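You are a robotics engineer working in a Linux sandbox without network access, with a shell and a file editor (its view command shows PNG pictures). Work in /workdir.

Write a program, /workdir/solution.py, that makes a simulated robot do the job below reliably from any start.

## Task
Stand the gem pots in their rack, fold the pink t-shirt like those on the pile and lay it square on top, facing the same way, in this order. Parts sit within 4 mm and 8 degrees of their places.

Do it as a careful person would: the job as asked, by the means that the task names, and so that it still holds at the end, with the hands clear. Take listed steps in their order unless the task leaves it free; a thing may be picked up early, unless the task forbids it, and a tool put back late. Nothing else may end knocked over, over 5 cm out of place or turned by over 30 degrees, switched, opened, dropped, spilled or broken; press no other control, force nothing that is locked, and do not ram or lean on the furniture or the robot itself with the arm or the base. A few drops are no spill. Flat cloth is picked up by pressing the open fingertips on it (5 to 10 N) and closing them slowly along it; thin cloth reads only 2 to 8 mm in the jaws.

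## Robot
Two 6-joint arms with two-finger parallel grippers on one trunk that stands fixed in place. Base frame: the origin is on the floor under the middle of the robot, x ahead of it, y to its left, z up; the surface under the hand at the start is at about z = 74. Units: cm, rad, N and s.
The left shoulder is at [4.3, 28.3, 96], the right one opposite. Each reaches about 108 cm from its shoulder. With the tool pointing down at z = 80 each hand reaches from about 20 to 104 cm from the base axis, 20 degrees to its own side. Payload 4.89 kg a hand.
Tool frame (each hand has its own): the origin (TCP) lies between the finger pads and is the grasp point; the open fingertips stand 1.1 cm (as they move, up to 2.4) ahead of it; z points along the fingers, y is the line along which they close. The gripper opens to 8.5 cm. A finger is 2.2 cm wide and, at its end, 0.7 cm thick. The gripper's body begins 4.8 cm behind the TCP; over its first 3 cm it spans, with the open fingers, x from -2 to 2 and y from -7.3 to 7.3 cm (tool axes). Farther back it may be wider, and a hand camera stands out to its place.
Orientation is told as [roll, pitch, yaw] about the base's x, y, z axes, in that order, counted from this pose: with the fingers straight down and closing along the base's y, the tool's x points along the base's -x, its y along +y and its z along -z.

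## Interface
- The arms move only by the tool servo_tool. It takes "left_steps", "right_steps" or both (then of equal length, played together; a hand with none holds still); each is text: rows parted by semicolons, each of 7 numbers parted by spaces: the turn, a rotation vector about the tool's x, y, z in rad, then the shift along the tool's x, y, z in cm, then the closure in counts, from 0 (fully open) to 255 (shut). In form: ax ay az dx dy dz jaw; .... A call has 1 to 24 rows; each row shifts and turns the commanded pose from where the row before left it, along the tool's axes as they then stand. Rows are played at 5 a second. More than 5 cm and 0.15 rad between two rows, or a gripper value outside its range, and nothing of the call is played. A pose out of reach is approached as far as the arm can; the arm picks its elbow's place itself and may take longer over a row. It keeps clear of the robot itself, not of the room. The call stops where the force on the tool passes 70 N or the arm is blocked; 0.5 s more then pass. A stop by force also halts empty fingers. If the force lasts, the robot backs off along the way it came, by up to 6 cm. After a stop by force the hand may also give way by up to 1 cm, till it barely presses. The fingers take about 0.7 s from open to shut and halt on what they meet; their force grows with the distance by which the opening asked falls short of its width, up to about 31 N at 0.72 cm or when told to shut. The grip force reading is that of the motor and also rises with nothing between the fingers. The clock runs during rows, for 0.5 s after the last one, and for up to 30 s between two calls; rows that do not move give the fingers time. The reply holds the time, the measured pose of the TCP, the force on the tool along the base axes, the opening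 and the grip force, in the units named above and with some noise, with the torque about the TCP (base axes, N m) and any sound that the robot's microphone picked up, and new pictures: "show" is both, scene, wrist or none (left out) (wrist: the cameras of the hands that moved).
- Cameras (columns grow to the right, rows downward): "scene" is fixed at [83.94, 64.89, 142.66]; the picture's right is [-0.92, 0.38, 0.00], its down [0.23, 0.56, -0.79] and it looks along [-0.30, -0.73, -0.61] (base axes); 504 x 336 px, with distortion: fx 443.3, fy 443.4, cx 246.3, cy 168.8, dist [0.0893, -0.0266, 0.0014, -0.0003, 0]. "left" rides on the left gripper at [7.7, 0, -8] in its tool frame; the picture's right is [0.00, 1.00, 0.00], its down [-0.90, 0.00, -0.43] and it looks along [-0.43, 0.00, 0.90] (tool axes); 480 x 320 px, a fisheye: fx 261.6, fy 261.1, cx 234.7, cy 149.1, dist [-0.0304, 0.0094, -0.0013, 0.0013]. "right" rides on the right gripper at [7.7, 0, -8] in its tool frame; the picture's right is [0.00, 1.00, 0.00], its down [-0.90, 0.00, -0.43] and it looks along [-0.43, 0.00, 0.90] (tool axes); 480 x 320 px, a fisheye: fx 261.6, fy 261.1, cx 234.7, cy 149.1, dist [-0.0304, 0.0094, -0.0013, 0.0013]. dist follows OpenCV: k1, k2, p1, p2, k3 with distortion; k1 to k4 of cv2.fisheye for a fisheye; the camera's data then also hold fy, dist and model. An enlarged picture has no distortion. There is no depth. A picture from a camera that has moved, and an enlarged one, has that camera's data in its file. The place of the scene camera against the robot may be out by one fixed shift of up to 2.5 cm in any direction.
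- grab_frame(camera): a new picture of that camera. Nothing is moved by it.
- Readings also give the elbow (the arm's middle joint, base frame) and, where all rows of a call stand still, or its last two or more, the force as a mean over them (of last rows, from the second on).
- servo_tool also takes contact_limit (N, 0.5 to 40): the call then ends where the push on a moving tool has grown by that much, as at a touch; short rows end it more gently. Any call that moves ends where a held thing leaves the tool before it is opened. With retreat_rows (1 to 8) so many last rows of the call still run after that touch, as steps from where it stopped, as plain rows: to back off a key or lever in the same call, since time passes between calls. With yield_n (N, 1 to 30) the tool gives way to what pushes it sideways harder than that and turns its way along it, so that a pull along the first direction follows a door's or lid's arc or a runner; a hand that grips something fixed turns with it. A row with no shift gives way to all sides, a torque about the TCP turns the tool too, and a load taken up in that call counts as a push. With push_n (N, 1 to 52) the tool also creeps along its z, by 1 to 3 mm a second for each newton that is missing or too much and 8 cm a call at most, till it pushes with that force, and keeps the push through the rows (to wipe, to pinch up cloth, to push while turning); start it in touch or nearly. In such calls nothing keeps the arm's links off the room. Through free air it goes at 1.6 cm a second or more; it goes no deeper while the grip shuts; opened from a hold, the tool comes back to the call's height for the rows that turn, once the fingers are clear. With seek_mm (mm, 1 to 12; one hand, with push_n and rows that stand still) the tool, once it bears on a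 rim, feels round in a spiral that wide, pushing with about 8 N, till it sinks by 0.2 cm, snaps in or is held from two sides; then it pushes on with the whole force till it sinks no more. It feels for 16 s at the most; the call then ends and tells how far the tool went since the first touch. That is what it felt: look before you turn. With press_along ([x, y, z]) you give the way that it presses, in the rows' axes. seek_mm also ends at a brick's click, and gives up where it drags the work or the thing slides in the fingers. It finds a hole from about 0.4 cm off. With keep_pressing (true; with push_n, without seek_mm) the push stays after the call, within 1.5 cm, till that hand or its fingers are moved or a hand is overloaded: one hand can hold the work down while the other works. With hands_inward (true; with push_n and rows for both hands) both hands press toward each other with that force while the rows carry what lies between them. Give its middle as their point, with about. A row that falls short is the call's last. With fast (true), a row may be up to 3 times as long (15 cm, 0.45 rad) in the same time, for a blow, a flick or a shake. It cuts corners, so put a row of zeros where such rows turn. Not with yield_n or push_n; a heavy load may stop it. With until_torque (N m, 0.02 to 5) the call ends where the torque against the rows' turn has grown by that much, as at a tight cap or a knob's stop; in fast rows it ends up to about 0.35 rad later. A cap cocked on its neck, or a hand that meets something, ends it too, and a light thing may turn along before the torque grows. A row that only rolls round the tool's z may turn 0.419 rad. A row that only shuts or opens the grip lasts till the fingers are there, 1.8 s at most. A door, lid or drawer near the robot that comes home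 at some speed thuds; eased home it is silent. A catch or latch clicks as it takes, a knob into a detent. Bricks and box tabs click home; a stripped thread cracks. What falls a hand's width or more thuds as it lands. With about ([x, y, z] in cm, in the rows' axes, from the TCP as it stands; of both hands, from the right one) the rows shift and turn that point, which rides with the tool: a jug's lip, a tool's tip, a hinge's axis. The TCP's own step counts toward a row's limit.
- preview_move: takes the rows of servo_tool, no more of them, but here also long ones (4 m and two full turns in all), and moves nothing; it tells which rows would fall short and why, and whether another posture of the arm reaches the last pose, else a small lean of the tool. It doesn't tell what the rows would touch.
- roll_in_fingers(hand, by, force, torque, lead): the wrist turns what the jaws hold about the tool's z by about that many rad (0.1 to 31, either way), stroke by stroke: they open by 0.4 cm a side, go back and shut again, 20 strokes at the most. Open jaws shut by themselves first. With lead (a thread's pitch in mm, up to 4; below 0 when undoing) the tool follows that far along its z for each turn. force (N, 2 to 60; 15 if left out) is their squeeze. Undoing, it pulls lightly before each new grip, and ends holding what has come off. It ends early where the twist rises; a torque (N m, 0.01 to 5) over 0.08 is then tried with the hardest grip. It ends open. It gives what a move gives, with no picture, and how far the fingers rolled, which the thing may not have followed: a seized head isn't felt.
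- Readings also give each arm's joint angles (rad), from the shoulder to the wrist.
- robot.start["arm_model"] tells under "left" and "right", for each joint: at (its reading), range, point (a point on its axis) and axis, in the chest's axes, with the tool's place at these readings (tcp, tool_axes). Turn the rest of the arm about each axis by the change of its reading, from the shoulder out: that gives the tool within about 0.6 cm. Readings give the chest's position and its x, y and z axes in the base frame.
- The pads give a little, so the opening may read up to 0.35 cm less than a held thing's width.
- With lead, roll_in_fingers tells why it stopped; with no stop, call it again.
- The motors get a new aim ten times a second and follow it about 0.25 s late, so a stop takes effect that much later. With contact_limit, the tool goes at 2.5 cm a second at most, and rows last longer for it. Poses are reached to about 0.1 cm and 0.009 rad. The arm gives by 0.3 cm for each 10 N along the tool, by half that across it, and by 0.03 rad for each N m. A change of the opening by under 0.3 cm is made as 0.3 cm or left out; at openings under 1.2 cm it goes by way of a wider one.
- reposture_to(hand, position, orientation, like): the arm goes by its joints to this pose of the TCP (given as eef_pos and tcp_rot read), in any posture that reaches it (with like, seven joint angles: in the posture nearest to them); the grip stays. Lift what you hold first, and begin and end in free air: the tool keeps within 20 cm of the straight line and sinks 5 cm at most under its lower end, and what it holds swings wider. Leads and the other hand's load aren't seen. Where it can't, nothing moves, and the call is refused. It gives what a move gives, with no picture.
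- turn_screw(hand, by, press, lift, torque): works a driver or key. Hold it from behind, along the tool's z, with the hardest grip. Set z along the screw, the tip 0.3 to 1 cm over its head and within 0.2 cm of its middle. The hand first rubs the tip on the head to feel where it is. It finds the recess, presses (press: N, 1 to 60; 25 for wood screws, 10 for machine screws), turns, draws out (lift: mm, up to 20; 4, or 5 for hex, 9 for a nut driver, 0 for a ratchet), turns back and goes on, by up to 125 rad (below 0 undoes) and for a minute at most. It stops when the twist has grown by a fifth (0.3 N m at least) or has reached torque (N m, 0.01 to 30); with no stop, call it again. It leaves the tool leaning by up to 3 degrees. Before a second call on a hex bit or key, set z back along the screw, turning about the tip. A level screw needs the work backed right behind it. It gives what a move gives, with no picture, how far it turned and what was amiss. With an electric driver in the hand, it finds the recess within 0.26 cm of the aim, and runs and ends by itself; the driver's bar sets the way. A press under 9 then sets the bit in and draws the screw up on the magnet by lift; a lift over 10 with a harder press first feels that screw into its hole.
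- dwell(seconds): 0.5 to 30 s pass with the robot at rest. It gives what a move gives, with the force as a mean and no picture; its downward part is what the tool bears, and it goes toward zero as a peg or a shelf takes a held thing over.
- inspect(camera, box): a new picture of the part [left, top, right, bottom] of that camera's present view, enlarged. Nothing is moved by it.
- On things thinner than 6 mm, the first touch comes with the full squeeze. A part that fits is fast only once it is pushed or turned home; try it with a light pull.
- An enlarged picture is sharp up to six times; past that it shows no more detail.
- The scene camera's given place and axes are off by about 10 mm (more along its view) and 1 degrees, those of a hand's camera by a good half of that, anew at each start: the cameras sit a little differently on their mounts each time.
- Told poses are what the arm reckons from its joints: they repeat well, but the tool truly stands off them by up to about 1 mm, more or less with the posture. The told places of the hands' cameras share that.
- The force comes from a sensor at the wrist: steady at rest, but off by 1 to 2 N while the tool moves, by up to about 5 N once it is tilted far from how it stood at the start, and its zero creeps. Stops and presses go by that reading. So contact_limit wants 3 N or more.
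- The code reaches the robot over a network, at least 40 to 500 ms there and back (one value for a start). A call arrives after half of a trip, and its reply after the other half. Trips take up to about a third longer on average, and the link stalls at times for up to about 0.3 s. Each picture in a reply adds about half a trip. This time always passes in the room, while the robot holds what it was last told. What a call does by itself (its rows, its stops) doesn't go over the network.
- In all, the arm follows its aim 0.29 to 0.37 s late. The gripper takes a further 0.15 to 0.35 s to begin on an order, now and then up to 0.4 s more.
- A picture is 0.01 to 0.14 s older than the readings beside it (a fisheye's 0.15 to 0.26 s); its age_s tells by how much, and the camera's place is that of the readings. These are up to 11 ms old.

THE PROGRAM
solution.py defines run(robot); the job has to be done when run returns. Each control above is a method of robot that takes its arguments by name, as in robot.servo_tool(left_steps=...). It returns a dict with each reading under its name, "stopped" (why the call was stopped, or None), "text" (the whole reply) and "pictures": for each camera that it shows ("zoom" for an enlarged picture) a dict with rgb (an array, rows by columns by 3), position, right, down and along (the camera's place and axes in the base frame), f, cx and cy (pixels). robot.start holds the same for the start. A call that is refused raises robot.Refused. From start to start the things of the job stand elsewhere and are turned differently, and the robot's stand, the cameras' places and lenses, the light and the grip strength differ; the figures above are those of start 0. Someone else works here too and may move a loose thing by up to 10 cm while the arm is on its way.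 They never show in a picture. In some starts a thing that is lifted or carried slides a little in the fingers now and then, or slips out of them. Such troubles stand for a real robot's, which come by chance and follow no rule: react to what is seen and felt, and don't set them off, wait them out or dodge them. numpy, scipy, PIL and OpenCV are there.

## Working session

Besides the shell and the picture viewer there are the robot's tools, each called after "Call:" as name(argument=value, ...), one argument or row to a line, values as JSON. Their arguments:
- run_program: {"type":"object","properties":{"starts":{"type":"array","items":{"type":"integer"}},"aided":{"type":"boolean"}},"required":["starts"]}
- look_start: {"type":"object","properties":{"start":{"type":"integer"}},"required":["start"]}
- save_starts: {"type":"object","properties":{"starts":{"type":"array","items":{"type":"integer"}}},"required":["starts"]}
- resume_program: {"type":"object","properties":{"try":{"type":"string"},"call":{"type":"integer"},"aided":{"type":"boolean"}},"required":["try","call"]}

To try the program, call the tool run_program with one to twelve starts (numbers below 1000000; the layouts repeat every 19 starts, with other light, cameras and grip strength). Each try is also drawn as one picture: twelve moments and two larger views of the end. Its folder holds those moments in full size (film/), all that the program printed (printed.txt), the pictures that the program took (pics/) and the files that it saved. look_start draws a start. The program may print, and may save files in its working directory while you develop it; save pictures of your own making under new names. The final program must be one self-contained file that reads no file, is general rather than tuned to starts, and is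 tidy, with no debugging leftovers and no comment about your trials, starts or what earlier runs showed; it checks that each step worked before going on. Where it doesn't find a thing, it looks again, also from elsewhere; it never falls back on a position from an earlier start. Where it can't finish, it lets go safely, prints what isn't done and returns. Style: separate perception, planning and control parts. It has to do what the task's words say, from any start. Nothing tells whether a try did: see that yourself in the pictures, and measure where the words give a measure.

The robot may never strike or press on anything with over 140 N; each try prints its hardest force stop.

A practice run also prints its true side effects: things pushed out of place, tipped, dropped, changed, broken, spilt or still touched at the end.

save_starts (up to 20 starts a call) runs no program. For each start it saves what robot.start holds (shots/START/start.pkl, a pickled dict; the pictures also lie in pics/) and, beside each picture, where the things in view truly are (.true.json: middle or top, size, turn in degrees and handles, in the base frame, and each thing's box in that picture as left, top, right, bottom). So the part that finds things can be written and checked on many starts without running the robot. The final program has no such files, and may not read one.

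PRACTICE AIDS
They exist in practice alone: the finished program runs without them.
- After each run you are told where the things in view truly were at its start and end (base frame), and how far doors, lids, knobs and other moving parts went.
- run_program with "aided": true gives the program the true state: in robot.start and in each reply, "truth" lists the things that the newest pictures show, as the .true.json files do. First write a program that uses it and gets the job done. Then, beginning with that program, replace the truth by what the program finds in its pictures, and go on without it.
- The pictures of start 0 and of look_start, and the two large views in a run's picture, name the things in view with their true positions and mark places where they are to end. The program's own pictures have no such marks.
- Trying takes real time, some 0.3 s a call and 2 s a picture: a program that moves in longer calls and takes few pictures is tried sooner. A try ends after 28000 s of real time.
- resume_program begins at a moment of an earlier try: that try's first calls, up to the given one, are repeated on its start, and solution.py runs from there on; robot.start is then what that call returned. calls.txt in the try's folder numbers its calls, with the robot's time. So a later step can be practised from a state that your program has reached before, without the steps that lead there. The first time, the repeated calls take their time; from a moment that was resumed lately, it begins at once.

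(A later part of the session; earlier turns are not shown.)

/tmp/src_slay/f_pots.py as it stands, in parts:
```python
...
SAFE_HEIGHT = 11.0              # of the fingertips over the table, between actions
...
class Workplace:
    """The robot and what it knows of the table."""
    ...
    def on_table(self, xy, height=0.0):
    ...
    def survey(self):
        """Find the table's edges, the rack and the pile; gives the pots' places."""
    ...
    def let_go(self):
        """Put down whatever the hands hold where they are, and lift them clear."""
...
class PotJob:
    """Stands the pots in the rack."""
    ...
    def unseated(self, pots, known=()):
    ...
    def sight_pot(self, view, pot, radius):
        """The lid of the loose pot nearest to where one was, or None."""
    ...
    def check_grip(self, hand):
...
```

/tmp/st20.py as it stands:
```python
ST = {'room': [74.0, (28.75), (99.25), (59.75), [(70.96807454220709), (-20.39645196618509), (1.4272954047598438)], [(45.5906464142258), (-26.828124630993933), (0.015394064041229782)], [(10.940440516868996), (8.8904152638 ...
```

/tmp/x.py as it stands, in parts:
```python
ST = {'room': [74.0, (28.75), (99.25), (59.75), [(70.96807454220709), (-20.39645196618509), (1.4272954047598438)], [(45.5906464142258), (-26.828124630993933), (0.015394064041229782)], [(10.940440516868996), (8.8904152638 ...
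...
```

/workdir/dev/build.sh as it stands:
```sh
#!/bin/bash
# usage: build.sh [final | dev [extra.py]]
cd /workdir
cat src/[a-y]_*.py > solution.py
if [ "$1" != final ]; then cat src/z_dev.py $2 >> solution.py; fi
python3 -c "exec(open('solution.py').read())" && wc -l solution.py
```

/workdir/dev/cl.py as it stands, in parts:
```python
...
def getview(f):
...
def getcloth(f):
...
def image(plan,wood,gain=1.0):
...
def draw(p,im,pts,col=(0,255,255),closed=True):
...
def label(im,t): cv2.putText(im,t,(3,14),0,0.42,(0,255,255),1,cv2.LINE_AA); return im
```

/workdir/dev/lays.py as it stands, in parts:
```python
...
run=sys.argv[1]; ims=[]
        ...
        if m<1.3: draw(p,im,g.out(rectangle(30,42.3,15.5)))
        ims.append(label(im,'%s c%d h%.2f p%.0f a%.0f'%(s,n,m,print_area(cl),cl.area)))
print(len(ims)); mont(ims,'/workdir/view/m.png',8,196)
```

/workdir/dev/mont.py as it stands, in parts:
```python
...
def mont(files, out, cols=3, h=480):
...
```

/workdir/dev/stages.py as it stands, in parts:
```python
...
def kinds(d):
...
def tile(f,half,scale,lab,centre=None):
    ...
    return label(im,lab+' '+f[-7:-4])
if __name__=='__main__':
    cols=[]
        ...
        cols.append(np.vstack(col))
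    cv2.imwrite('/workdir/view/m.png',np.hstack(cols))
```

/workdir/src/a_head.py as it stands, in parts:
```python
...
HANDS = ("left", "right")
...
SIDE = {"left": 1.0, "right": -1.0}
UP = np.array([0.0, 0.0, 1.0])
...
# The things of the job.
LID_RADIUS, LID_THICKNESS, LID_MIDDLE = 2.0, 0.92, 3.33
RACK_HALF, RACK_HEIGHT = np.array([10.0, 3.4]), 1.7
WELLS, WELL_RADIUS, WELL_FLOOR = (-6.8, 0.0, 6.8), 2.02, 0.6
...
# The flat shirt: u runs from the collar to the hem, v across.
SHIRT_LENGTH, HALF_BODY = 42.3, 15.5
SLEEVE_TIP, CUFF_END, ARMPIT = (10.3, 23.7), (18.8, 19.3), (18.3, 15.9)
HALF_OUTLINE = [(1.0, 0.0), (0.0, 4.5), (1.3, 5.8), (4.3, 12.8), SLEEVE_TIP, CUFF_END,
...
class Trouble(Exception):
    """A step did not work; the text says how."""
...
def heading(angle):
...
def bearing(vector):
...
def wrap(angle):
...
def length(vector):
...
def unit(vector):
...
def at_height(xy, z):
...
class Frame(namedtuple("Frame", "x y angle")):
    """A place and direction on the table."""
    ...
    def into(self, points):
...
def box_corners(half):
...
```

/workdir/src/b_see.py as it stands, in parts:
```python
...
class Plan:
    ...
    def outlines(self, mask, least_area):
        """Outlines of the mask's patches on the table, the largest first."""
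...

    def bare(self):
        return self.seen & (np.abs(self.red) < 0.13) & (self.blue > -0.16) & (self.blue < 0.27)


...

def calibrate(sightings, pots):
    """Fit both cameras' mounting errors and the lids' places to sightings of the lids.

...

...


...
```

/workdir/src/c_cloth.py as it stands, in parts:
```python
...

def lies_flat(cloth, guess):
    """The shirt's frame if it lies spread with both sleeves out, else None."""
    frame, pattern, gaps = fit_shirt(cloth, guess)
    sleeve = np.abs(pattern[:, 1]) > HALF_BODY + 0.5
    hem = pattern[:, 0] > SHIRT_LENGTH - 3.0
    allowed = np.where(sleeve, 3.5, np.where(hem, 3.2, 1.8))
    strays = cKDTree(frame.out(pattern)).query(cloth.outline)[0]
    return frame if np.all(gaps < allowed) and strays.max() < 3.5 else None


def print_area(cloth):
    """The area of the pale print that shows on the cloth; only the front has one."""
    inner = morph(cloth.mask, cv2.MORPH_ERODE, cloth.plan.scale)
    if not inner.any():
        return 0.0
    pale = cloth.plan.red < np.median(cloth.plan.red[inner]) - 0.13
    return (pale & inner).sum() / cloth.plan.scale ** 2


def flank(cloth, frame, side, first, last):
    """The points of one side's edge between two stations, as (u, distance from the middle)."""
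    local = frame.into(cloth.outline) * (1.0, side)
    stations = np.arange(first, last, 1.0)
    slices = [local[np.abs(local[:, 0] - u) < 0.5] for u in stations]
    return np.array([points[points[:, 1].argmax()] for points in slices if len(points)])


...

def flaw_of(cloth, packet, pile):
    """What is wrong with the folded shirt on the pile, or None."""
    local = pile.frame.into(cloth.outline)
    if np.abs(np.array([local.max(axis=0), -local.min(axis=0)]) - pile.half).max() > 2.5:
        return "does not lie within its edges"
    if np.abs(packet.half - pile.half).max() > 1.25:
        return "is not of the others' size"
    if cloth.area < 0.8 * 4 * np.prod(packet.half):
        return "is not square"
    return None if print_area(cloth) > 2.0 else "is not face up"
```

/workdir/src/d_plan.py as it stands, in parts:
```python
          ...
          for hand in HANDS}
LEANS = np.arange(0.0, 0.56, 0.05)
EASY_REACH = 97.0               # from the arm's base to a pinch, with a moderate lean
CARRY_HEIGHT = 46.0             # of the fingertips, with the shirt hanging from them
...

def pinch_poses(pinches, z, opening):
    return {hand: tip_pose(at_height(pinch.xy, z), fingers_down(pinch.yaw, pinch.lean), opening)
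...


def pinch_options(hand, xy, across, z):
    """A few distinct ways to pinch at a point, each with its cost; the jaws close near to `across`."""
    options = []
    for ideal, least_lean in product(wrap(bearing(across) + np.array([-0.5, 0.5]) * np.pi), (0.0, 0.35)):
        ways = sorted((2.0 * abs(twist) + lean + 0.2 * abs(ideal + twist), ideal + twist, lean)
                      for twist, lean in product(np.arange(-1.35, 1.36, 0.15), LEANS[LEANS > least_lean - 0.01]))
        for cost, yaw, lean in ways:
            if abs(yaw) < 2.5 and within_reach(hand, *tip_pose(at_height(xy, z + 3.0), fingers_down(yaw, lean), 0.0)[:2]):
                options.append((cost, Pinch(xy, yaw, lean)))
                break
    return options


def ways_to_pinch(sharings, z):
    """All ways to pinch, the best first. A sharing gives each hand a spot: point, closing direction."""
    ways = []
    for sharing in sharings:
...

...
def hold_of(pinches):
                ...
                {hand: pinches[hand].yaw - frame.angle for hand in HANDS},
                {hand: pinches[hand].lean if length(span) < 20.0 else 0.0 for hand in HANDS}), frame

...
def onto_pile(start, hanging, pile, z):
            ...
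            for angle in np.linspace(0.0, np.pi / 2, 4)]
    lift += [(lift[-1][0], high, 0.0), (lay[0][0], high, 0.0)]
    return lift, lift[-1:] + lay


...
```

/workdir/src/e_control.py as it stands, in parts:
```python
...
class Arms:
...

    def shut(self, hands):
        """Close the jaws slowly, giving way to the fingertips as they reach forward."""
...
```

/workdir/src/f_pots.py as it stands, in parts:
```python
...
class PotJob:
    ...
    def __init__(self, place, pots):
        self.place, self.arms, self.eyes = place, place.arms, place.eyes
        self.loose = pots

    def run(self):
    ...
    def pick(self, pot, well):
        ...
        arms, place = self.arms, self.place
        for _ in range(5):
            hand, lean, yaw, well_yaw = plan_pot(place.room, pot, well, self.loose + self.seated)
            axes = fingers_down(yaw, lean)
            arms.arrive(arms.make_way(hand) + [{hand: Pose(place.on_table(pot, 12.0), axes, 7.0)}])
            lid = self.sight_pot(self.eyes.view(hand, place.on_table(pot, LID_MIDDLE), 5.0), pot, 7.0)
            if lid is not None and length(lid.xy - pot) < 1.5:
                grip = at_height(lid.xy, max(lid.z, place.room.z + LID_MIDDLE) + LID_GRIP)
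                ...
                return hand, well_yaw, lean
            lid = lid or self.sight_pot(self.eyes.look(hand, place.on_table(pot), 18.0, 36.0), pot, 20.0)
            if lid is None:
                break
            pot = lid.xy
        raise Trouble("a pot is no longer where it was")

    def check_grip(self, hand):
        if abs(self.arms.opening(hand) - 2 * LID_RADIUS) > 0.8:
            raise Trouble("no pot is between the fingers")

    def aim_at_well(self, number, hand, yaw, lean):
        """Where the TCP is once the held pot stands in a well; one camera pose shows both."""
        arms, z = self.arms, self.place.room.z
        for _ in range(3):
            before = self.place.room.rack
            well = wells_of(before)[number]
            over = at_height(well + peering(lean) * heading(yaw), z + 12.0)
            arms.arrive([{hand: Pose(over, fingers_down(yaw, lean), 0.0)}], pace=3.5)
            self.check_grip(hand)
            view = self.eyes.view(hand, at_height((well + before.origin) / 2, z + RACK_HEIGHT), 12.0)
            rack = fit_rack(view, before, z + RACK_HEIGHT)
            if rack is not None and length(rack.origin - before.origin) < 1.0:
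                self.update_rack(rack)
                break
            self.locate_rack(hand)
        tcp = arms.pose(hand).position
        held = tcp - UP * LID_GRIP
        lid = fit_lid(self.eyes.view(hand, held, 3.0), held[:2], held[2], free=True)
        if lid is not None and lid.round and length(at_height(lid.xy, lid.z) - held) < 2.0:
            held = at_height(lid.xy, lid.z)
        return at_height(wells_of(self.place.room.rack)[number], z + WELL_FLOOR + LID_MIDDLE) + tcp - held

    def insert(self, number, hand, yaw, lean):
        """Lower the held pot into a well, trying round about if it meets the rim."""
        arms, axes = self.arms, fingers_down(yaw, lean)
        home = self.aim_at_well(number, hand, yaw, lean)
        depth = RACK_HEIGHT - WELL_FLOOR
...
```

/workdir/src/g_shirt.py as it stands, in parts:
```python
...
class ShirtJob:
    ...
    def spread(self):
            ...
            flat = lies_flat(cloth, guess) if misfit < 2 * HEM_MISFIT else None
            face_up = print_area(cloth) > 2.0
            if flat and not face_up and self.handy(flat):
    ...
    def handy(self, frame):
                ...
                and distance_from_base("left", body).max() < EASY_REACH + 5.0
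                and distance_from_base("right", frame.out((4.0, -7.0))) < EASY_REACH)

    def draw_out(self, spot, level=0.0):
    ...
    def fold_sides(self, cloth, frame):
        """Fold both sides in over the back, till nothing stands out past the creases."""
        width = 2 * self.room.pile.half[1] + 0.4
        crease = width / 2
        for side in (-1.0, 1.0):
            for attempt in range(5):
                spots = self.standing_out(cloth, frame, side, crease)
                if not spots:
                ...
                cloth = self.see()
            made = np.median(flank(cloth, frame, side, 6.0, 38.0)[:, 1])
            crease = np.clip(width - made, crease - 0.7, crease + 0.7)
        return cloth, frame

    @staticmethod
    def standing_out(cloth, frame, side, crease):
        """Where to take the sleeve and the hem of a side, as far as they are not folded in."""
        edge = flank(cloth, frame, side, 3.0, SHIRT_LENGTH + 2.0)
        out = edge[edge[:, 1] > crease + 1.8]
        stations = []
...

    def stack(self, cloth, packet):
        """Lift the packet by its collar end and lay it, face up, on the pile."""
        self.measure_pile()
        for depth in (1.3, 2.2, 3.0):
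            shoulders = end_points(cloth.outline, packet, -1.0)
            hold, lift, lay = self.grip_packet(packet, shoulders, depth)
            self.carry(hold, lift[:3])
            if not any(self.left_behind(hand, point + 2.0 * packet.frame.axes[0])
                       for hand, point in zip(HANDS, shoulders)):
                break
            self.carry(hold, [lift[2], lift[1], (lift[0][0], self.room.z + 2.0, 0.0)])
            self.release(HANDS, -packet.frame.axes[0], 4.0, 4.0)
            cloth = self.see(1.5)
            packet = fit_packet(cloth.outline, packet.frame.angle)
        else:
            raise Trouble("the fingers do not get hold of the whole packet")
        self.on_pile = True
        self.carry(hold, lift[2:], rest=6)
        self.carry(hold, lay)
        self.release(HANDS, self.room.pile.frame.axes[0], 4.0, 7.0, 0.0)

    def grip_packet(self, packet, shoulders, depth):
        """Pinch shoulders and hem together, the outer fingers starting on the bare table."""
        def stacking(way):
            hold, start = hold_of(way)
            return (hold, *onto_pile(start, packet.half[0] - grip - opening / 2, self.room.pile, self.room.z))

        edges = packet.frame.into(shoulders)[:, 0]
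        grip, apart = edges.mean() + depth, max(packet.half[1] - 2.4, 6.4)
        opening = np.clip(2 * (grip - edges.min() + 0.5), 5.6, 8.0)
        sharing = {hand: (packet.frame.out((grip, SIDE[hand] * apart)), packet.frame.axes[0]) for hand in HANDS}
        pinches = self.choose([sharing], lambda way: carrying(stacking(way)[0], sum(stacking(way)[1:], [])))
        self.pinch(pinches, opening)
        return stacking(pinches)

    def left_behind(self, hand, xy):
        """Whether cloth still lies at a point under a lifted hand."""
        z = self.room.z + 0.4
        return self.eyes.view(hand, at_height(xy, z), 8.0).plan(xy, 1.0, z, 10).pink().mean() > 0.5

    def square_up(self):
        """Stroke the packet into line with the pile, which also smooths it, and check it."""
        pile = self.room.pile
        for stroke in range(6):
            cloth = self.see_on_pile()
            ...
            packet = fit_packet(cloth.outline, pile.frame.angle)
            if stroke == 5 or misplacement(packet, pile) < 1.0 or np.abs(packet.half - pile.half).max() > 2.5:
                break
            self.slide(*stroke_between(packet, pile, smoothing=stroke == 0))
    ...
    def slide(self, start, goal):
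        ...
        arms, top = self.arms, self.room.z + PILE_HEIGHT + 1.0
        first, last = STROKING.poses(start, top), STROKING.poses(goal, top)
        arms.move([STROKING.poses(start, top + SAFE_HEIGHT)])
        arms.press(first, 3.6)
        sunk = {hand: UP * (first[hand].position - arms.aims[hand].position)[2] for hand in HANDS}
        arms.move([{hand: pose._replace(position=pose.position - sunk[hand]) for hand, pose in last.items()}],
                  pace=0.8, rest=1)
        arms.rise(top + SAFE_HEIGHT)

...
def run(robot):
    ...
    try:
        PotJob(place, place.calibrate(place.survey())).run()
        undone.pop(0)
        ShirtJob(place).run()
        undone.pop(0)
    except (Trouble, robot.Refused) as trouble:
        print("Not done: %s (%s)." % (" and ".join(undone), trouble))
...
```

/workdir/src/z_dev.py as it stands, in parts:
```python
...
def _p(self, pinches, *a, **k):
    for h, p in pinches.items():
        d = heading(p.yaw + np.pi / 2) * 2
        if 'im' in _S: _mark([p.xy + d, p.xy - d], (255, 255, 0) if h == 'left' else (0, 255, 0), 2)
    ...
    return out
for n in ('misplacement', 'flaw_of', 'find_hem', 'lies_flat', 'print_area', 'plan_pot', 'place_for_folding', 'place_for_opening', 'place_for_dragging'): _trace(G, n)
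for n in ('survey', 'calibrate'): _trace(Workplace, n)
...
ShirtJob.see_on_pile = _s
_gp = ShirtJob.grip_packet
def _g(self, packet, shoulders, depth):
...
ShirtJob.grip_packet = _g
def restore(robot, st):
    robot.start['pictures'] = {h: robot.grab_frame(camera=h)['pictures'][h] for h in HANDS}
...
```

```bash
cd /workdir; python3 - <<'E'
def edit(p, *pairs):
    s=open(p).read()
    for a,b in pairs:
        if isinstance(a,tuple):
            i=s.index(a[0]); j=s.index(a[1],i) if a[1] else len(s); s=s[:i]+b+s[j:]
        else:
            assert s.count(a)==1,(p,a,s.count(a)); s=s.replace(a,b)
    open(p,'w').write(s)
open('dev/ed.py','w').write('''def edit(p, *pairs):
    p='/workdir/src/'+p
    s=open(p).read()
    for a,b in pairs:
        if isinstance(a,tuple):
            i=s.index(a[0]); j=s.index(a[1],i) if a[1] else len(s); s=s[:i]+b+s[j:]
        else:
            assert s.count(a)==1,(p,a,s.count(a)); s=s.replace(a,b)
    open(p,'w').write(s)
''')
edit('src/a_head.py',
 ("LID_RADIUS, LID_THICKNESS, LID_MIDDLE = 2.0, 0.92, 3.33\n","LID_RADIUS, LID_THICKNESS, LID_MIDDLE, POT_MIDDLE = 2.0, 0.92, 3.33, 1.9\n"),
 ("SHIRT_LENGTH, HALF_BODY = 42.3, 15.5\n","SHIRT_LENGTH, HALF_BODY, PRINT_SIZE = 42.3, 15.5, 9.0\n"))
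edit('src/b_see.py',
 ('''    def bare(self):''','''    def grey(self):
        return self.seen & (self.red < -0.15) & (self.red > -0.42) & (self.blue > 0.22)

    def bare(self):'''),
 ('''def calibrate(sightings, pots):''','''def find_fallen_pot(view, xy, z):
    """The middle of a pot that shows its grey body from above, and the way from its lid to its base."""
    plan = view.plan(xy, 7.0, z, 10)
    pots = morph(morph(plan.purple() | plan.grey(), cv2.MORPH_CLOSE, 2), cv2.MORPH_OPEN, 5)
    for outline in sorted(plan.outlines(pots, 8.0), key=lambda outline: length(outline.mean(axis=0) - xy)):
        area, middle = area_and_middle(outline)
        lid = plan.fill(outline) & plan.purple()
        if area < 25.0 and 0.0 < lid.sum() < 0.55 * area * plan.scale ** 2:
            return middle, unit(middle - plan.grid[lid].mean(axis=0))
    return None


def calibrate(sightings, pots):'''))
edit('src/c_cloth.py',
 (('def lies_flat(','def flank('),'''def lies_flat(cloth, guess):
    """The shirt's frame if its body lies spread, else None; the sleeves may be rumpled."""
    def on_sleeve(points):
        return (np.abs(points[:, 1]) > HALF_BODY - 4.5) & (points[:, 0] < ARMPIT[0] + 6.0)

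    frame, pattern, gaps = fit_shirt(cloth, guess)
    allowed = np.where(pattern[:, 0] > SHIRT_LENGTH - 3.0, 3.2, 1.8)
    local = frame.into(cloth.outline)
    strays = cKDTree(pattern).query(local)[0]
    fits = np.all((gaps < allowed) | on_sleeve(pattern)) and np.all(strays < np.where(on_sleeve(local), 5.0, 3.5))
    return frame if fits else None


def find_print(cloth):
    """The points of the pale print that show on the cloth; only the front has one."""
    inner = morph(cloth.mask, cv2.MORPH_ERODE, cloth.plan.scale)
    cloth_red = np.median(cloth.plan.red[cloth.mask])
    return cloth.plan.grid[inner & (cloth.plan.red < cloth_red - 0.13)]


def is_face_up(cloth):
    return len(find_print(cloth)) > 2.0 * cloth.plan.scale ** 2


'''),
 (('def flaw_of(',None),'''def flaw_of(cloth, packet, pile):
    """What is wrong with the folded shirt on the pile, or None."""
    local = pile.frame.into(cloth.outline)
    if np.abs(np.array([local.max(axis=0), -local.min(axis=0)]) - pile.half).max() > 2.5:
        return "does not lie within its edges"
    if np.abs(packet.half - pile.half).max() > 1.45:
        return "is not of the others' size"
    if cloth.area < 0.8 * 4 * np.prod(packet.half):
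        return "is not square"
    if not is_face_up(cloth):
        return "is not face up"
    low, high = np.percentile(packet.frame.into(find_print(cloth)), [2.0, 98.0], axis=0)
    if np.any(high - low < 0.8 * PRINT_SIZE) or abs(high[1] + low[1]) / 2 > 2.5:
        return "does not show its front smooth and in the middle"
    return None
'''))
edit('src/d_plan.py',
 ('''def pinch_poses(''','''def plan_righting(room, pot, to_base, spot):
    """The hand, its pose at a fallen pot, and its pose over a spot with that pot nearly upright.

    Where the fingers cannot lean far enough for that, the pot is only brought to the spot.
    """
    hands = sorted(HANDS, key=lambda hand: distance_from_base(hand, [pot, spot]).max())
    for (lean, swing), hand, flip in product(((0.55, 1.35), (0.8, 1.35), (0.0, 0.0), (-0.45, 0.0)), hands, (1, -1)):
        yaw, leans = bearing(flip * to_base), flip * np.array([lean, lean - swing])
        grips = [at_height(pot - 0.8 * to_base, room.z + POT_MIDDLE), at_height(spot, room.z + POT_MIDDLE)]
        poses = [Pose(grip - 1.1 * axes[:, 2], axes, 7.0)
                 for grip, axes in zip(grips, (fingers_down(yaw, lean) for lean in leans))]
        if abs(yaw) < 2.2 and leans.max() <= LEANS[-1] and all(
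                within_reach(hand, pose.position + UP * 9.0, pose.axes) for pose in poses):
            yield hand, *poses


def pinch_poses('''),
 (('def pinch_options(','def ways_to_pinch('),'''def pinch_options(hand, xy, across, z):
    """A few distinct ways to pinch at a point, each with its cost; the jaws close near to `across`."""
    options = []
    for ideal, leans in product(wrap(bearing(across) + np.array([-0.5, 0.5]) * np.pi),
                                (LEANS, LEANS[LEANS > 0.34], FAR_LEANS)):
        ways = sorted((2.0 * abs(twist) + max(lean, -3.0 * lean) + 0.2 * abs(ideal + twist), ideal + twist, lean)
                      for twist, lean in product(np.arange(-1.35, 1.36, 0.15), leans))
        for cost, yaw, lean in ways:
            pose = tip_pose(at_height(xy, z + 3.0), fingers_down(yaw, lean), 0.0)
            if abs(yaw) < 2.5 and within_reach(hand, pose.position, pose.axes):
                options.append((cost, Pinch(xy, yaw, lean)))
                break
    return options


'''),
 ("LEANS = np.arange(0.0, 0.56, 0.05)\n","LEANS = np.arange(0.0, 0.56, 0.05)              # with the camera on the low side of the hand\nFAR_LEANS = -np.arange(0.6, 0.91, 0.1)          # with the camera on its high side\n"),
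 ("{hand: pinches[hand].lean if length(span) < 20.0 else 0.0 for hand in HANDS}","{hand: pinches[hand].lean if length(span) < 20.0 else 0.0 for hand in HANDS}"),
 ('''    return lift, lift[-1:] + lay
''','''    return lift, lift[-1:] + lay
'''))
edit('src/e_control.py',
 ('''    def shut(self, hands):''','''    def sweep(self, steps, force, **options):
        """Press with a force at the first step, and go through the others at the depth found there."""
        self.press(steps[0], force)
        sunk = {hand: UP * (pose.position - self.aims[hand].position)[2] for hand, pose in steps[0].items()}
        self.move([{hand: pose._replace(position=pose.position - sunk[hand]) for hand, pose in step.items()}
                   for step in steps[1:]], rest=2, **options)

    def shut(self, hands):'''))
edit('src/f_pots.py',
 ("        self.loose = pots\n","        self.loose, self.seated, self.spots = list(pots), [], list(pots)\n"),
 (("            lid = lid or self.sight_pot(","    def check_grip("),'''            if lid is None:
                view = self.eyes.look(hand, place.on_table(pot), 18.0, 36.0)
                lid = self.sight_pot(view, pot, 20.0)
            pot = self.stand_up(hand, view, pot) if lid is None else lid.xy
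        raise Trouble("a pot could not be picked up")

    def stand_up(self, hand, view, pot):
        """Set a pot that has fallen over on its base, where one stood at first; gives that spot."""
        arms, place = self.arms, self.place
        lids = self.unseated([lid.xy for lid in find_lids(view, pot, 20.0, place.room.z + POT_MIDDLE)], self.loose)
        pot = min(lids, key=lambda lid: length(lid - pot), default=pot)
        middle = place.on_table(pot, POT_MIDDLE)
        fallen = find_fallen_pot(self.eyes.look(hand, middle, 8.0, 26.0), pot, middle[2])
        if fallen is None:
            raise Trouble("a pot is no longer where it was")
        spot = max(self.spots, key=lambda spot: min([free_space(place.room, spot)]
                                                    + [length(spot - other) - 3.0 for other in self.loose]))
        for hand, *poses in plan_righting(place.room, *fallen, spot):
            grip, rest = ([{hand: pose._replace(position=pose.position + UP * height, opening=opening)}
                           for height in (9.0, 4.0, 0.0)] for pose, opening in zip(poses, (7.0, 0.0)))
            if arms.can(grip + rest):
                break
        else:
            raise Trouble("a fallen pot is out of reach")
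        arms.arrive(arms.make_way(hand) + grip[:1])
        arms.play(grip[1:], pace=1.0, contact_limit=6.0)
        arms.move([arms.offset([hand], opening=0.0)], rest=1)
        self.check_grip(hand)
        arms.arrive([arms.offset([hand], UP * 7.0)] + rest[:2], pace=3.0)
        arms.play(rest[2:], pace=0.4, contact_limit=3.5)
        arms.move([arms.offset([hand], opening=6.0)], rest=2)
        arms.move([arms.offset([hand], UP * 9.0)], pace=2.5)
        return spot

'''),
 ('''            lid = self.sight_pot(self.eyes.view(hand, place.on_table(pot, LID_MIDDLE), 5.0), pot, 7.0)
''','''            view = self.eyes.view(hand, place.on_table(pot, LID_MIDDLE), 5.0)
            lid = self.sight_pot(view, pot, 7.0)
'''),
 ("        for _ in range(5):\n            hand, lean","        for _ in range(7):\n            hand, lean"))
edit('src/g_shirt.py',
 ("face_up = print_area(cloth) > 2.0","face_up = is_face_up(cloth)"),
 ('''                and distance_from_base("right", frame.out((4.0, -7.0))) < EASY_REACH)''','''                and distance_from_base("right", frame.out((4.0, -7.0))) < EASY_REACH
                and distance_from_base("right", frame.out((SHIRT_LENGTH, -7.0))) < EASY_REACH + 10.0)'''),
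 (("        width = 2 * self.room.pile.half[1] + 0.4","            for attempt in range(5):"),'''        # Each fold draws the shirt a little toward its own side.
        for side, slack in ((-1.0, 0.45), (1.0, -0.35)):
            crease = self.room.pile.half[1] + slack
'''),
 (("            made = np.median(","        return cloth, frame\n"),""),
 (("    def stack(self","    def square_up("),'''    def stack(self, cloth, packet):
        """Lift the packet by its collar end and lay it, face up, on the pile."""
        self.measure_pile()
        for depth in (1.8, 2.4, 3.0, 2.1):
            shoulders = end_points(cloth.outline, packet, -1.0)
            hold, lift, lay = self.scoop(packet, packet.frame.into(shoulders)[:, 0].max() + depth)
            self.arms.move(carrying(hold, lift[:2]), rest=1)
            if not any(self.left_behind(hand, packet.frame, point) for hand, point in zip(HANDS, shoulders)):
                break
            self.arms.move(carrying(hold, lift[1::-1]))
            self.release(HANDS, -packet.frame.axes[0], 4.0, 4.0)
            cloth = self.see(1.5)
            packet = fit_packet(cloth.outline, packet.frame.angle)
        else:
            raise Trouble("the fingers do not get hold of the whole packet")
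        self.on_pile = True
        self.carry(hold, lift[1:], rest=6)
        self.carry(hold, lay)
        self.release(HANDS, self.room.pile.frame.axes[0], 4.0, 7.0, 0.0)

    def scoop(self, packet, station):
        """Pinch shoulders and hem together at a station along the packet; gives the hold and its way."""
        def stacking(way):
            hold, start = hold_of(way)
            return (scooping(hold, start, z, 6.4), hold,
                    *onto_pile(start, packet.half[0] - station - 2.2, self.room.pile, z))

        def sequel(way):
            closing, hold, lift, lay = stacking(way)
            return closing[-1:] + carrying(hold, lift + lay)

        z, apart = self.room.z, max(packet.half[1] - 2.4, 6.4)
        sharing = {hand: (packet.frame.out((station, SIDE[hand] * apart)), packet.frame.axes[0]) for hand in HANDS}
        pinches = self.choose([sharing], sequel)
        if pinches is None:
            raise Trouble("the folded shirt cannot be brought to the pile")
        closing, *carriage = stacking(pinches)
        self.arms.move([pinch_poses(pinches, z + SAFE_HEIGHT, 6.4)])
        self.arms.sweep(closing, 6.5)
        return carriage

    def left_behind(self, hand, frame, shoulder):
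        """Whether a lifted hand has missed its shoulder, which then still lies on the table."""
        z, spot = self.room.z + 0.4, shoulder + 1.0 * frame.axes[0]
        plan = self.eyes.view(hand, at_height(spot, z), 8.0).plan(spot, 1.0, z, 10)
        return self.arms.opening(hand) < 0.12 or plan.pink().mean() > 0.3

'''),
 (("        first, last = STROKING.poses","        arms.rise(top + SAFE"),'''        arms.move([STROKING.poses(start, top + SAFE_HEIGHT)])
        arms.sweep([STROKING.poses(start, top), STROKING.poses(goal, top)], 3.6, pace=0.8)
'''),
 ('''        PotJob(place, place.calibrate(place.survey())).run()
        undone.pop(0)
        ShirtJob(place).run()
        undone.pop(0)
''','''        pots = PotJob(place, place.calibrate(place.survey()))
        pots.run()
        undone.pop(0)
        ShirtJob(place).run()
        undone = ["seeing that the pots still stand in the rack"]
        pots.run()
'''))
edit('src/d_plan.py',
 ('''    lift += [(lift[-1][0], high, 0.0), (lay[0][0], high, 0.0)]
''','''    lift = [(start, z + PRESSED_PACKET, 0.35), *lift[1:], (lift[-1][0], high, 0.0), (lay[0][0], high, 0.0)]
'''))
edit('src/z_dev.py',
 ("'print_area', ","'is_face_up', 'find_fallen_pot', "),
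 ("    for h, p in pinches.items():\n        d = heading","    for h, p in (pinches or {}).items():\n        d = heading"),
 (("_gp = ShirtJob.grip_packet","def restore("),'''_gp = ShirtJob.scoop
def _g(self, packet, station):
    print('PACKET', 2 * packet.half, 'station %.2f' % station)
    out = _gp(self, packet, station); print('scooped', _st()); return out
ShirtJob.scoop = _g
_lb = ShirtJob.left_behind
def _l(self, hand, frame, shoulder):
    keep = self.eyes.view
    def view(*a):
        v = keep(*a); _S['k'] = _S.get('k', 0) + 1
        pickle.dump((v.picture, v.position, v.axes, v.wood, shoulder, frame.angle, 74.4), open('lb%d_%s.pkl' % (_S['k'], hand), 'wb')); return v
    self.eyes.view = view
    try: return _lb(self, hand, frame, shoulder)
    finally: del self.eyes.view
ShirtJob.left_behind = _l
_trace(PotJob, 'stand_up', state=True)
'''))
E
sed -i 's/print_area(cl)/len(find_print(cl))\/25/' dev/lays.py; sed -i 's/print_area/is_face_up/' dev/show.sh
cat > /tmp/t31.py <<'E'
exec(open('/workdir/dev/stages.py').read().split("if __name__")[0])
ims=[]
for d in sorted(glob.glob('/workdir/runs/032_*')):
    for f,z in kinds(d):
        v,c,h,z0=getview(f)
        if z!=0.6 or h<40: continue
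        cl=getcloth(f)
        if cl is None or cl.area<1000: continue
        g,m=find_hem(cl)
        fl=lies_flat(cl,g) if m<1.3 else None
        if fl or (m<0.65 and cl.area>1150): print(d[-2:],f[-7:-4],'FLAT' if fl else 'no','up' if is_face_up(cl) else '',end=' | ')
E
dev/build.sh dev; python3 /tmp/t31.py
```

```text
1893 solution.py
19 c04 FLAT  | 19 c17 FLAT  | 19 c18 FLAT  | 19 c19 FLAT  | 19 c20 FLAT up | 19 c21 FLAT up | 19 c22 FLAT  | 20 c04 FLAT  | 22 c03 no up | 22 c04 FLAT  | 22 c13 FLAT up | 22 c14 FLAT  | 22 c15 FLAT  | 22 c16 FLAT  | 22 c18 no  | 22 c19 no  | 22 c20 no  | 22 c21 no  | 23 c04 FLAT  | 23 c16 FLAT  | 23 c17 FLAT  | 23 c18 FLAT  | 23 c19 FLAT  | 23 c20 FLAT  | 23 c21 FLAT  | 23 c22 FLAT  | 23 c23 FLAT  | 26 c04 FLAT  | 28 c03 no up | 28 c04 FLAT  | 30 c04 FLAT  | 30 c15 no  | 30 c23 no  | 31 c03 no up | 31 c04 FLAT  | 31 c16 no up | 31 c17 FLAT  | 31 c18 FLAT  | 31 c19 FLAT  | 31 c20 FLAT up | 31 c21 FLAT  | 32 c03 no up | 32 c04 FLAT  | 34 c04 no  | 34 c05 FLAT  | 34 c06 FLAT  | 34 c07 FLAT  | 34 c13 FLAT  | 
```

```bash
cd /workdir; python3 - <<'E'
exec(open('dev/ed.py').read())
edit('g_shirt.py',
 ("spots = self.standing_out(cloth, frame, side, crease)","spots = self.standing_out(cloth, frame, side, self.room.pile.half[1] + 2.0)"),
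 ("def standing_out(cloth, frame, side, crease):","def standing_out(cloth, frame, side, limit):"),
 ("out = edge[edge[:, 1] > crease + 1.8]","out = edge[edge[:, 1] > limit]"))
E
cat > /tmp/scoop2.py <<'E'
def DEV(robot):
    job = restore(robot, ST); arms = job.arms; z = job.room.z
    cloth = job.see(1.5); packet = fit_packet(cloth.outline, 0.0)
    shoulders = end_points(cloth.outline, packet, -1.0)
    edges = packet.frame.into(shoulders)[:, 0]
    grip, apart = edges.mean() + 1.0, max(packet.half[1] - 2.4, 6.4)
    sharing = {hand: (packet.frame.out((grip, SIDE[hand] * apart)), packet.frame.axes[0]) for hand in HANDS}
    way = job.choose([sharing], lambda way: [])
    hold, start = hold_of(way)
    job.pinch(way, 5.6)
    lift, lay = onto_pile(start, packet.half[0] - grip - 2.2, job.room.pile, z)
    job.carry(hold, [(start, z + 0.7, 0.0), lift[1]])
    for h, p in zip(HANDS, shoulders): job.left_behind(h, packet.frame, p)
    arms.move(carrying(hold, lift[1::-1]))
    job.release(HANDS, -packet.frame.axes[0], 4.0, 4.0)
    cloth = job.see(1.5); packet = fit_packet(cloth.outline, 0.0)
    job.stack(cloth, packet)
    job.square_up()
E
cat /tmp/st20.py /tmp/scoop2.py > /tmp/x.py; dev/build.sh dev /tmp/x.py
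```

```text
1912 solution.py
```

Call:
resume_program(
  try="runs/032_start20",
  call=167,
  aided=true,
)

```text
start 20: the program ran to its end; ended at 496 s after 75 calls; force stops 0; side effects: none; picture: runs/034_start20/film.png
truly, at the start (base frame, cm): pot rack middle [71.0, -20.5, 74.8], turned 82.0 degrees; gem pot middle [64.9, 0.6, 75.9], turned 32.0 degrees; gem pot middle [35.1, 0.8, 75.9], turned 138.0 degrees; gem pot middle [43.8, -3.4, 75.9], turned -127.0 degrees; pink t-shirt middle [48.5, 21.6, 76.6], its own corners (two of the hem, then the upper outer ends) [[50.0, 20.5, 74.1], [48.2, 26.9, 74.1], [47.1, 30.9, 74.5], [52.9, 12.7, 74.1]], the middle of its top edge [51.4, 32.7, 74.1], 24% lying open; folded green t-shirt middle [46.2, -27.1, 77.1], turned -90.0 degrees; folded white t-shirt middle [47.2, -26.8, 75.0], turned -92.0 degrees; wide petal ring middle [55.8, -46.7, 75.1], turned -90.0 degrees; wide petal ring middle [40.8, -46.7, 75.1], turned -80.0 degrees
truly, at the end (base frame, cm): pot rack middle [71.0, -20.5, 74.8], turned 82.0 degrees; gem pot middle [72.0, -13.8, 76.5], turned 26.0 degrees; gem pot middle [70.0, -27.3, 76.5], turned 132.0 degrees; gem pot middle [71.0, -20.4, 76.5], turned -132.0 degrees; pink t-shirt middle [45.7, -27.5, 79.4], its own corners (two of the hem, then the upper outer ends) [[56.0, -20.9, 79.0], [54.8, -31.1, 79.7], [47.3, -22.1, 79.7], [49.9, -29.8, 79.6]], the middle of its top edge [52.7, -29.3, 80.8], 27% lying open; folded green t-shirt middle [46.2, -27.1, 77.1], turned -90.0 degrees; folded white t-shirt middle [47.2, -26.8, 75.0], turned -92.0 degrees; wide petal ring middle [55.8, -46.7, 75.1], turned -90.0 degrees; wide petal ring middle [40.8, -46.7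, 75.1], turned -80.0 degrees
```

```bash
cd /workdir; d=runs/034_start20; grep -vE "cannot|< press" $d/log.txt | sed -E 's/ +/ /g' | cut -c1-200; cat > dev/lb.py <<'E'
exec(open('/workdir/dev/stages.py').read().split("if __name__")[0])
def lb(f):
    v,sh,ang,z=getview(f); p=v.plan(sh,7,z,16); im=image(p,v.wood)
    draw(p,im,Frame(*sh,ang).out(box_corners((1,1))+(1,0)))
    return label(im,f.split('start')[1][:-4].replace('/',' '))
if __name__=='__main__':
    ims=[]
    for d in sys.argv[1:]:
        ims+=[lb(f) for f in sorted(glob.glob(d+'/lb*.pkl'))]
        ims+=[tile(f,14,8,'') for f,z in kinds(d)]
    mont(ims,'/workdir/view/m.png',6,224)
E
python3 dev/lb.py $d
```

```text
 341 6 < choose = {l:([40.82 22.81] -1.60 0.00) r:([40.47 8.28] 1.55 0.00)} 
 359 109 < shut = None [41.03, 22.8, 77.02] F[2.1, -0.6, 11.6] o0.61 | [40.64, 8.29, 77.2] F[2.5, 0.0, 10.7] o0.72
 361 131 < left_behind ( left (50.47 15.30 -0.02) [40.57 22.79]) = True 
 361 134 < left_behind ( right (50.47 15.30 -0.02) [38.73 8.63]) = False 
 377 186 > stack ( Cloth(a=415 whole=True) ((46.18 15.75 0.09) [11.68 10. ]))
 381 191 PACKET [23.36 20.01] station -8.03
 381 191 < choose = {l:([37.49 22.59] -1.48 0.00) r:([38.88 7.44] 1.66 0.00)} 
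 403 304 scooped [36.58, 22.48, 76.71] F[-2.4, 1.4, 7.8] o0.79 | [38.04, 7.39, 76.94] F[2.9, 1.1, 9.7] o0.83
 404 322 < left_behind ( left (46.18 15.75 0.09) [35.7 22.35]) = False 
 404 325 < left_behind ( right (46.18 15.75 0.09) [35.91 7.27]) = False 
 430 455 ONPILE off [ 0.39 -0.5 ] ang 5.7 size [21.57 19.51] fill 0.92
 430 455 < misplacement (((46.44 -27.47 0.12) [10.79 9.76]) ((46.04 -26.98 0.02) [10.66 8.78])) = 2.02 
 430 455 < misplacement (((46.44 -27.47 0.12) [10.79 9.76]) ((46.04 -26.98 0.02) [10.66 8.78])) = 2.02 
 451 520 ONPILE off [ 0.43 -0.48] ang 5.0 size [21.47 19.78] fill 0.91
 451 520 < misplacement (((46.48 -27.45 0.11) [10.74 9.89]) ((46.04 -26.98 0.02) [10.66 8.78])) = 1.85 
 451 520 < misplacement (((46.48 -27.45 0.11) [10.74 9.89]) ((46.04 -26.98 0.02) [10.66 8.78])) = 1.85 
 473 592 ONPILE off [ 0.18 -0.37] ang 3.0 size [21.55 20.11] fill 0.89
 473 592 < misplacement (((46.22 -27.35 0.08) [10.77 10.05]) ((46.04 -26.98 0.02) [10.66 8.78])) = 1.12 
 473 592 < misplacement (((46.22 -27.35 0.08) [10.77 10.05]) ((46.04 -26.98 0.02) [10.66 8.78])) = 1.12 
 495 648 ONPILE off [ 0.08 -0.31] ang 2.3 size [21.56 20.19] fill 0.89
 495 648 < misplacement (((46.13 -27.29 0.06) [10.78 10.1 ]) ((46.04 -26.98 0.02) [10.66 8.78])) = 0.85 
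 495 648 < is_face_up (Cloth(a=388 whole=True)) = True 
 495 648 < flaw_of (Cloth(a=388 whole=True) ((46.13 -27.29 0.06) [10.78 10.1 ]) ((46.04 -26.98 0.02) [10.66 8.78])) = None 
 495 649 TRUTH [45.7, -27.5, 79.4] [[37.3, -18.5, 79.4], [36.2, -36.4, 79.7], [56.7, -36.3, 79.0], [56.0, -16.8, 79.7]] 82.4 [52.7, -29.3, 80.8]
 495 649 TRUTH [46.2, -27.1, 77.1] -90.0 
 495 649 END
```

View /workdir/view/m.png

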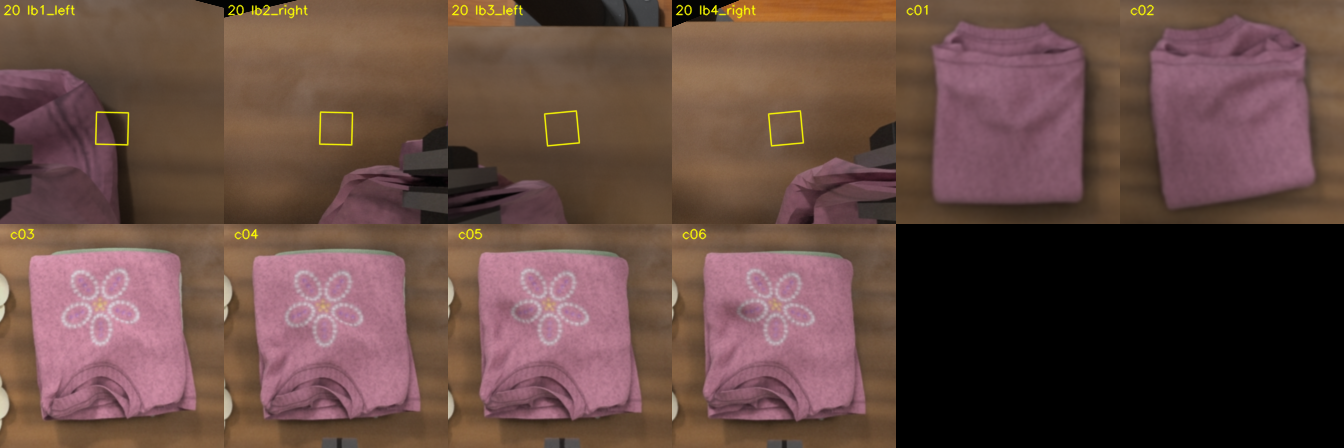

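```bash
cd /workdir; python3 - <<'E'
exec(open('dev/ed.py').read())
edit('g_shirt.py',
 ("self.release(HANDS, -packet.frame.axes[0], 4.0, 4.0)","self.release(HANDS, -packet.frame.axes[0], 3.0, 1.5, 1.2)"),
 ("z, spot = self.room.z + 0.4, shoulder + 1.0 * frame.axes[0]","z, spot = self.room.z + 0.4, shoulder - 1.8 * SIDE[hand] * frame.axes[1]"),
 ("plan.pink().mean() > 0.3","plan.pink().mean() > 0.25"),
 ("            if stroke == 5 or misplacement(packet, pile) < 1.0 or np.abs(packet.half - pile.half).max() > 2.5:\n",
  "            near_enough = misplacement(packet, pile) < 1.0 + 0.25 * stroke\n            if near_enough or stroke == 4 or np.abs(packet.half - pile.half).max() > 2.5:\n"),
 ("for stroke in range(6):","for stroke in range(5):"))
E
sed -i "s/Frame(\*sh,ang).out(box_corners((1,1))+(1,0))/Frame(*sh,ang).out(box_corners((1,1))+(0,-1.8 if 'left' in f else 1.8))/" dev/lb.py
awk '$2>136 && $2<146' runs/032_start27/calls.txt
cat > /tmp/pots.py <<'E'
def pot_truth(robot):
    return [(t['centre'], t.get('tilt')) for t in robot.grab_frame(camera='scene').get('truth', []) if 'gem' in t['name']]
def DEV(robot):
    robot.start['pictures'] = {h: robot.grab_frame(camera=h)['pictures'][h] for h in HANDS}
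    place = Workplace(robot); arms = place.arms; place.let_go()
    job = PotJob(place, place.calibrate(place.survey()))
    job.spots = [np.array([66.0, 10.6]), np.array([53.8, 16.3]), np.array([58.0, -5.0])]
    job.run(); print('POTS', pot_truth(robot))
    z = place.room.z; h = 'right'
    for xy, ang, twice in (((74, -3), 3.0, 0), ((70, -12), 0.1, 0), ((60, 0), 1.6, 0), ((85, -3), 2.4, 0), ((56, -2), -0.8, 1), ((84, -15.2), 1.0, 2)):
        print('CASE', xy, ang, twice)
        well = wells_of(place.room.rack); well = well[well[:, 0].argmin() if twice != 2 else 1]
        def P(p, hgt, yaw, lean, o): return [{h: Pose(at_height(p, z + hgt), fingers_down(yaw, lean), o)}]
        arms.arrive(arms.make_way(h) + P(well, 12, 0, 0, 7.0)); arms.move(P(well, 4.6, 0, 0, 7.0), pace=1.5); arms.move(P(well, 4.6, 0, 0, 0), rest=2)
        arms.move(P(well, 12, 0, 0, 0)); mid = np.array([62.0, -3.0])
        arms.move(P(mid, 12, 0, 0, 0)); arms.play(P(mid, 3.6, 0, 0, 0), pace=1.0, contact_limit=4.0); arms.move([arms.offset([h], opening=7.0)], rest=2); arms.move(P(mid, 10, 0, 0, 7))
        flip = abs(ang) > 1.7; yaw = wrap(ang + np.pi) if flip else ang
        a, b = (0.55, -0.8) if flip else (-0.8, 0.55)
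        arms.arrive(P(mid, 10, 0, a, 7) + P(mid, 3.6, 0, a, 7), pace=2.0); arms.move(P(mid, 3.6, 0, a, 0), rest=2)
        arms.move(P(mid, 11, 0, a, 0) + P(mid, 11, yaw, b, 0) + P(xy, 11, yaw, b, 0))
        arms.play(P(xy, 3.0, yaw, b, 0), pace=1.0, contact_limit=4.0); arms.move([arms.offset([h], opening=7.0)], rest=2); arms.move([arms.offset([h], UP * 8)])
        if twice == 1:
            c = np.array(xy) + 1.0 * heading(ang)
            arms.arrive(P(c - 0.5 * heading(ang) * -1, 10, yaw, a, 7) + P(c + 0.5 * heading(ang), 2.8, yaw, a, 7), pace=2.0); arms.move([arms.offset([h], opening=0.0)], rest=2)
            arms.move(P(c, 10, yaw, a, 0) + P(c, 10, yaw, b, 0)); arms.play(P(c, 2.0, yaw, b, 0), pace=1.0, contact_limit=4.0); arms.move([arms.offset([h], opening=7.0)], rest=2); arms.move([arms.offset([h], UP * 8)])
        arms.move([PARKED]); print('BEFORE', pot_truth(robot))
        job.loose = []
        try: job.run()
        except Trouble as t: print('FAILED', t); break
        arms.move([PARKED]); print('POTS', pot_truth(robot))
E
dev/build.sh dev /tmp/pots.py
```

```text
72 136.6 s servo_tool
73 139.0 s servo_tool
74 140.0 s servo_tool
75 142.8 s servo_tool
76 143.0 s inspect
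1924 solution.py
```

Call:
resume_program(
  try="runs/032_start27",
  call=76,
  aided=true,
)

```text
start 27: the program ran to its end; ended at 621 s after 241 calls; force stops 0; side effects: none; picture: runs/035_start27/film.png
truly, at the start (base frame, cm): pot rack middle [84.1, -14.9, 74.8], turned 3.0 degrees; gem pot middle [53.9, 16.4, 75.9], turned -12.0 degrees; gem pot middle [66.2, 10.8, 75.9], turned 171.0 degrees; gem pot middle [51.4, 0.1, 75.9], turned -41.0 degrees; pink t-shirt middle [68.7, 30.6, 76.6], its own corners (two of the hem, then the upper outer ends) [[70.5, 30.0, 74.1], [66.9, 35.7, 74.1], [64.6, 39.2, 74.5], [75.5, 23.5, 74.1]], the middle of its top edge [68.3, 42.1, 74.1], 24% lying open; folded green t-shirt middle [57.2, -23.2, 77.1], turned -83.0 degrees; folded white t-shirt middle [58.3, -22.3, 75.0], turned -86.0 degrees; wide petal ring middle [50.8, -41.7, 75.1], turned -80.0 degrees; wide petal ring middle [65.8, -41.7, 75.1], turned -90.0 degrees
truly, at the end (base frame, cm): pot rack middle [84.1, -14.9, 74.8], turned 3.0 degrees; gem pot middle [90.9, -14.5, 76.5], turned -159.0 degrees; gem pot middle [84.2, -14.8, 76.5], turned 55.0 degrees; gem pot middle [53.0, -3.2, 75.9], turned 136.0 degrees; pink t-shirt middle [68.7, 30.6, 76.6], its own corners (two of the hem, then the upper outer ends) [[70.5, 30.0, 74.1], [66.9, 35.7, 74.1], [64.6, 39.2, 74.5], [75.5, 23.5, 74.1]], the middle of its top edge [68.3, 42.1, 74.1], 24% lying open; folded green t-shirt middle [57.2, -23.2, 77.1], turned -83.0 degrees; folded white t-shirt middle [58.3, -22.3, 75.0], turned -86.0 degrees; wide petal ring middle [65.8, -41.7, 75.1], turned -90.0 degrees; wide petal ring middle [50.8, -41.7, 75.1], turned -80.0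 degrees
```

```bash
cd /workdir; grep -E "CASE|POTS|BEFORE|FAILED|stand_up|fallen|Pots:|cannot|Error|File|TEXT" runs/035_start27/log.txt | sed -E 's/ +/ /g' | cut -c1-200
```

```text
 192 233 < find_fallen_pot ( [72.46 0.65] 75.90) = ([72.9 -0.62] [ 0.28 -0.96]) 
 192 234 cannot {l:P[72.51 0.7 80.84]}
 214 262 < stand_up = [66. 10.6] [44.92, 47.02, 107.88] F[-1.8, -0.9, 0.3] o8.51 | [66.07, 9.86, 86.85] F[-1.3, 1.1, -1.2] o6.00
 227 279 Pots: a move was stopped: stopped in row 9 (right hand): the held thing left the tool; the commanded pose is now the measured one
 268 337 POTS [([90.9, -14.5, 76.5], 0), ([84.2, -14.8, 76.5], 0), ([77.3, -15.1, 76.5], 0)]
 268 337 CASE (74, -3) 3.0 0
 294 367 TEXT ['right hand out of reach, approached as far as the arm can: row 15 (row 15: joint 3 at its end (1 is at the shoulder); short by 3.9 cm and 0.0 rad)']
 295 368 TEXT ['right hand out of reach, approached as far as the arm can: row 2 (row 2: joint 3 at its end (1 is at the shoulder); short by 1.0 cm and 0.0 rad)']
 298 371 TEXT ['right hand out of reach, approached as far as the arm can: row 1 (row 1: joint 3 at its end (1 is at the shoulder); short by 2.0 cm and 0.0 rad)']
 302 375 BEFORE [([90.9, -14.5, 76.5], 0), ([84.2, -14.8, 76.5], 0), ([66.3, -1.8, 75.9], 0)]
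 350 441 POTS [([90.9, -14.5, 76.5], 0), ([84.2, -14.8, 76.5], 0), ([77.3, -15.2, 76.5], 0)]
 350 441 CASE (70, -12) 0.1 0
 389 490 BEFORE [([90.9, -14.5, 76.5], 0), ([84.2, -14.8, 76.5], 0), ([71.4, -11.8, 76.0], 88)]
 407 515 < find_fallen_pot ( [ 70.07 -11.88] 75.90) = ([ 71.32 -11.98] [ 1. -0.]) 
 433 540 < stand_up = [66. 10.6] [66.8, 10.54, 86.68] F[-0.8, 0.1, 0.0] o6.00 | [44.95, -46.99, 107.92] F[0.0, -0.1, -0.5] o8.51
 476 596 POTS [([90.9, -14.5, 76.5], 0), ([84.2, -14.8, 76.5], 0), ([77.3, -15.2, 76.5], 0)]
 476 596 CASE (60, 0) 1.6 0
 516 645 BEFORE [([90.9, -14.5, 76.5], 0), ([84.2, -14.8, 76.5], 0), ([60.2, 1.1, 76.0], 88)]
 534 671 < find_fallen_pot ( [60.15 -0.14] 75.90) = ([60.08 1.06] [-0.07 1. ]) 
 534 672 cannot {l:P[60.17 -0.31 80.84]}
 534 673 cannot {l:P[60.19 -0.52 80.67]}
 556 701 < stand_up = [66. 10.6] [44.97, 47.06, 108.21] F[-1.1, -2.3, 0.2] o8.51 | [65.98, 11.22, 86.83] F[0.6, -1.1, -0.7] o6.00
 594 750 POTS [([90.9, -14.5, 76.5], 0), ([84.2, -14.8, 76.5], 0), ([77.4, -15.2, 76.5], 0)]
 594 750 CASE (85, -3) 2.4 0
 File "solution.py", line 1888, in run
 File "solution.py", line 1914, in DEV
 File "solution.py", line 969, in move
```

```bash
cd /workdir; grep -B3 -A8 "CASE (85" runs/035_start27/log.txt | tail -9 | cut -c1-200; sed -i 's/^LIMIT = .*/LIMIT = 2700/' src/z_dev.py; dev/build.sh dev
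```

```text
  594   750 CASE (85, -3) 2.4 0
  611   769 STOP stopped in row 9 (right hand): the force [44.96, 47.06, 108.21] F[-0.5, -0.6, 0.7] o8.51 | [61.93, -3.01, 78.1] F[0.2, 0.3, 0.7] o3.91
  620   779 STOP stopped in row 5 (right hand): the held thing left the tool; the commanded pose is now the measured one [44.95, 47.05, 108.21] F[-0.2, -0.7, -0.2] o8.51 | [61.96, -2.97, 85.01] F[-0.2
  620   779 Traceback (most recent call last):
  File "solution.py", line 1888, in run
    try: DEV(robot) if 'DEV' in G else _run(robot)
         ~~~^^^^^^^
  File "solution.py", line 1914, in DEV
    arms.move(P(mid, 11, 0, a, 0) + P(mid, 11, yaw, b, 0) + P(xy, 11, yaw, b, 0))
1894 solution.py
```

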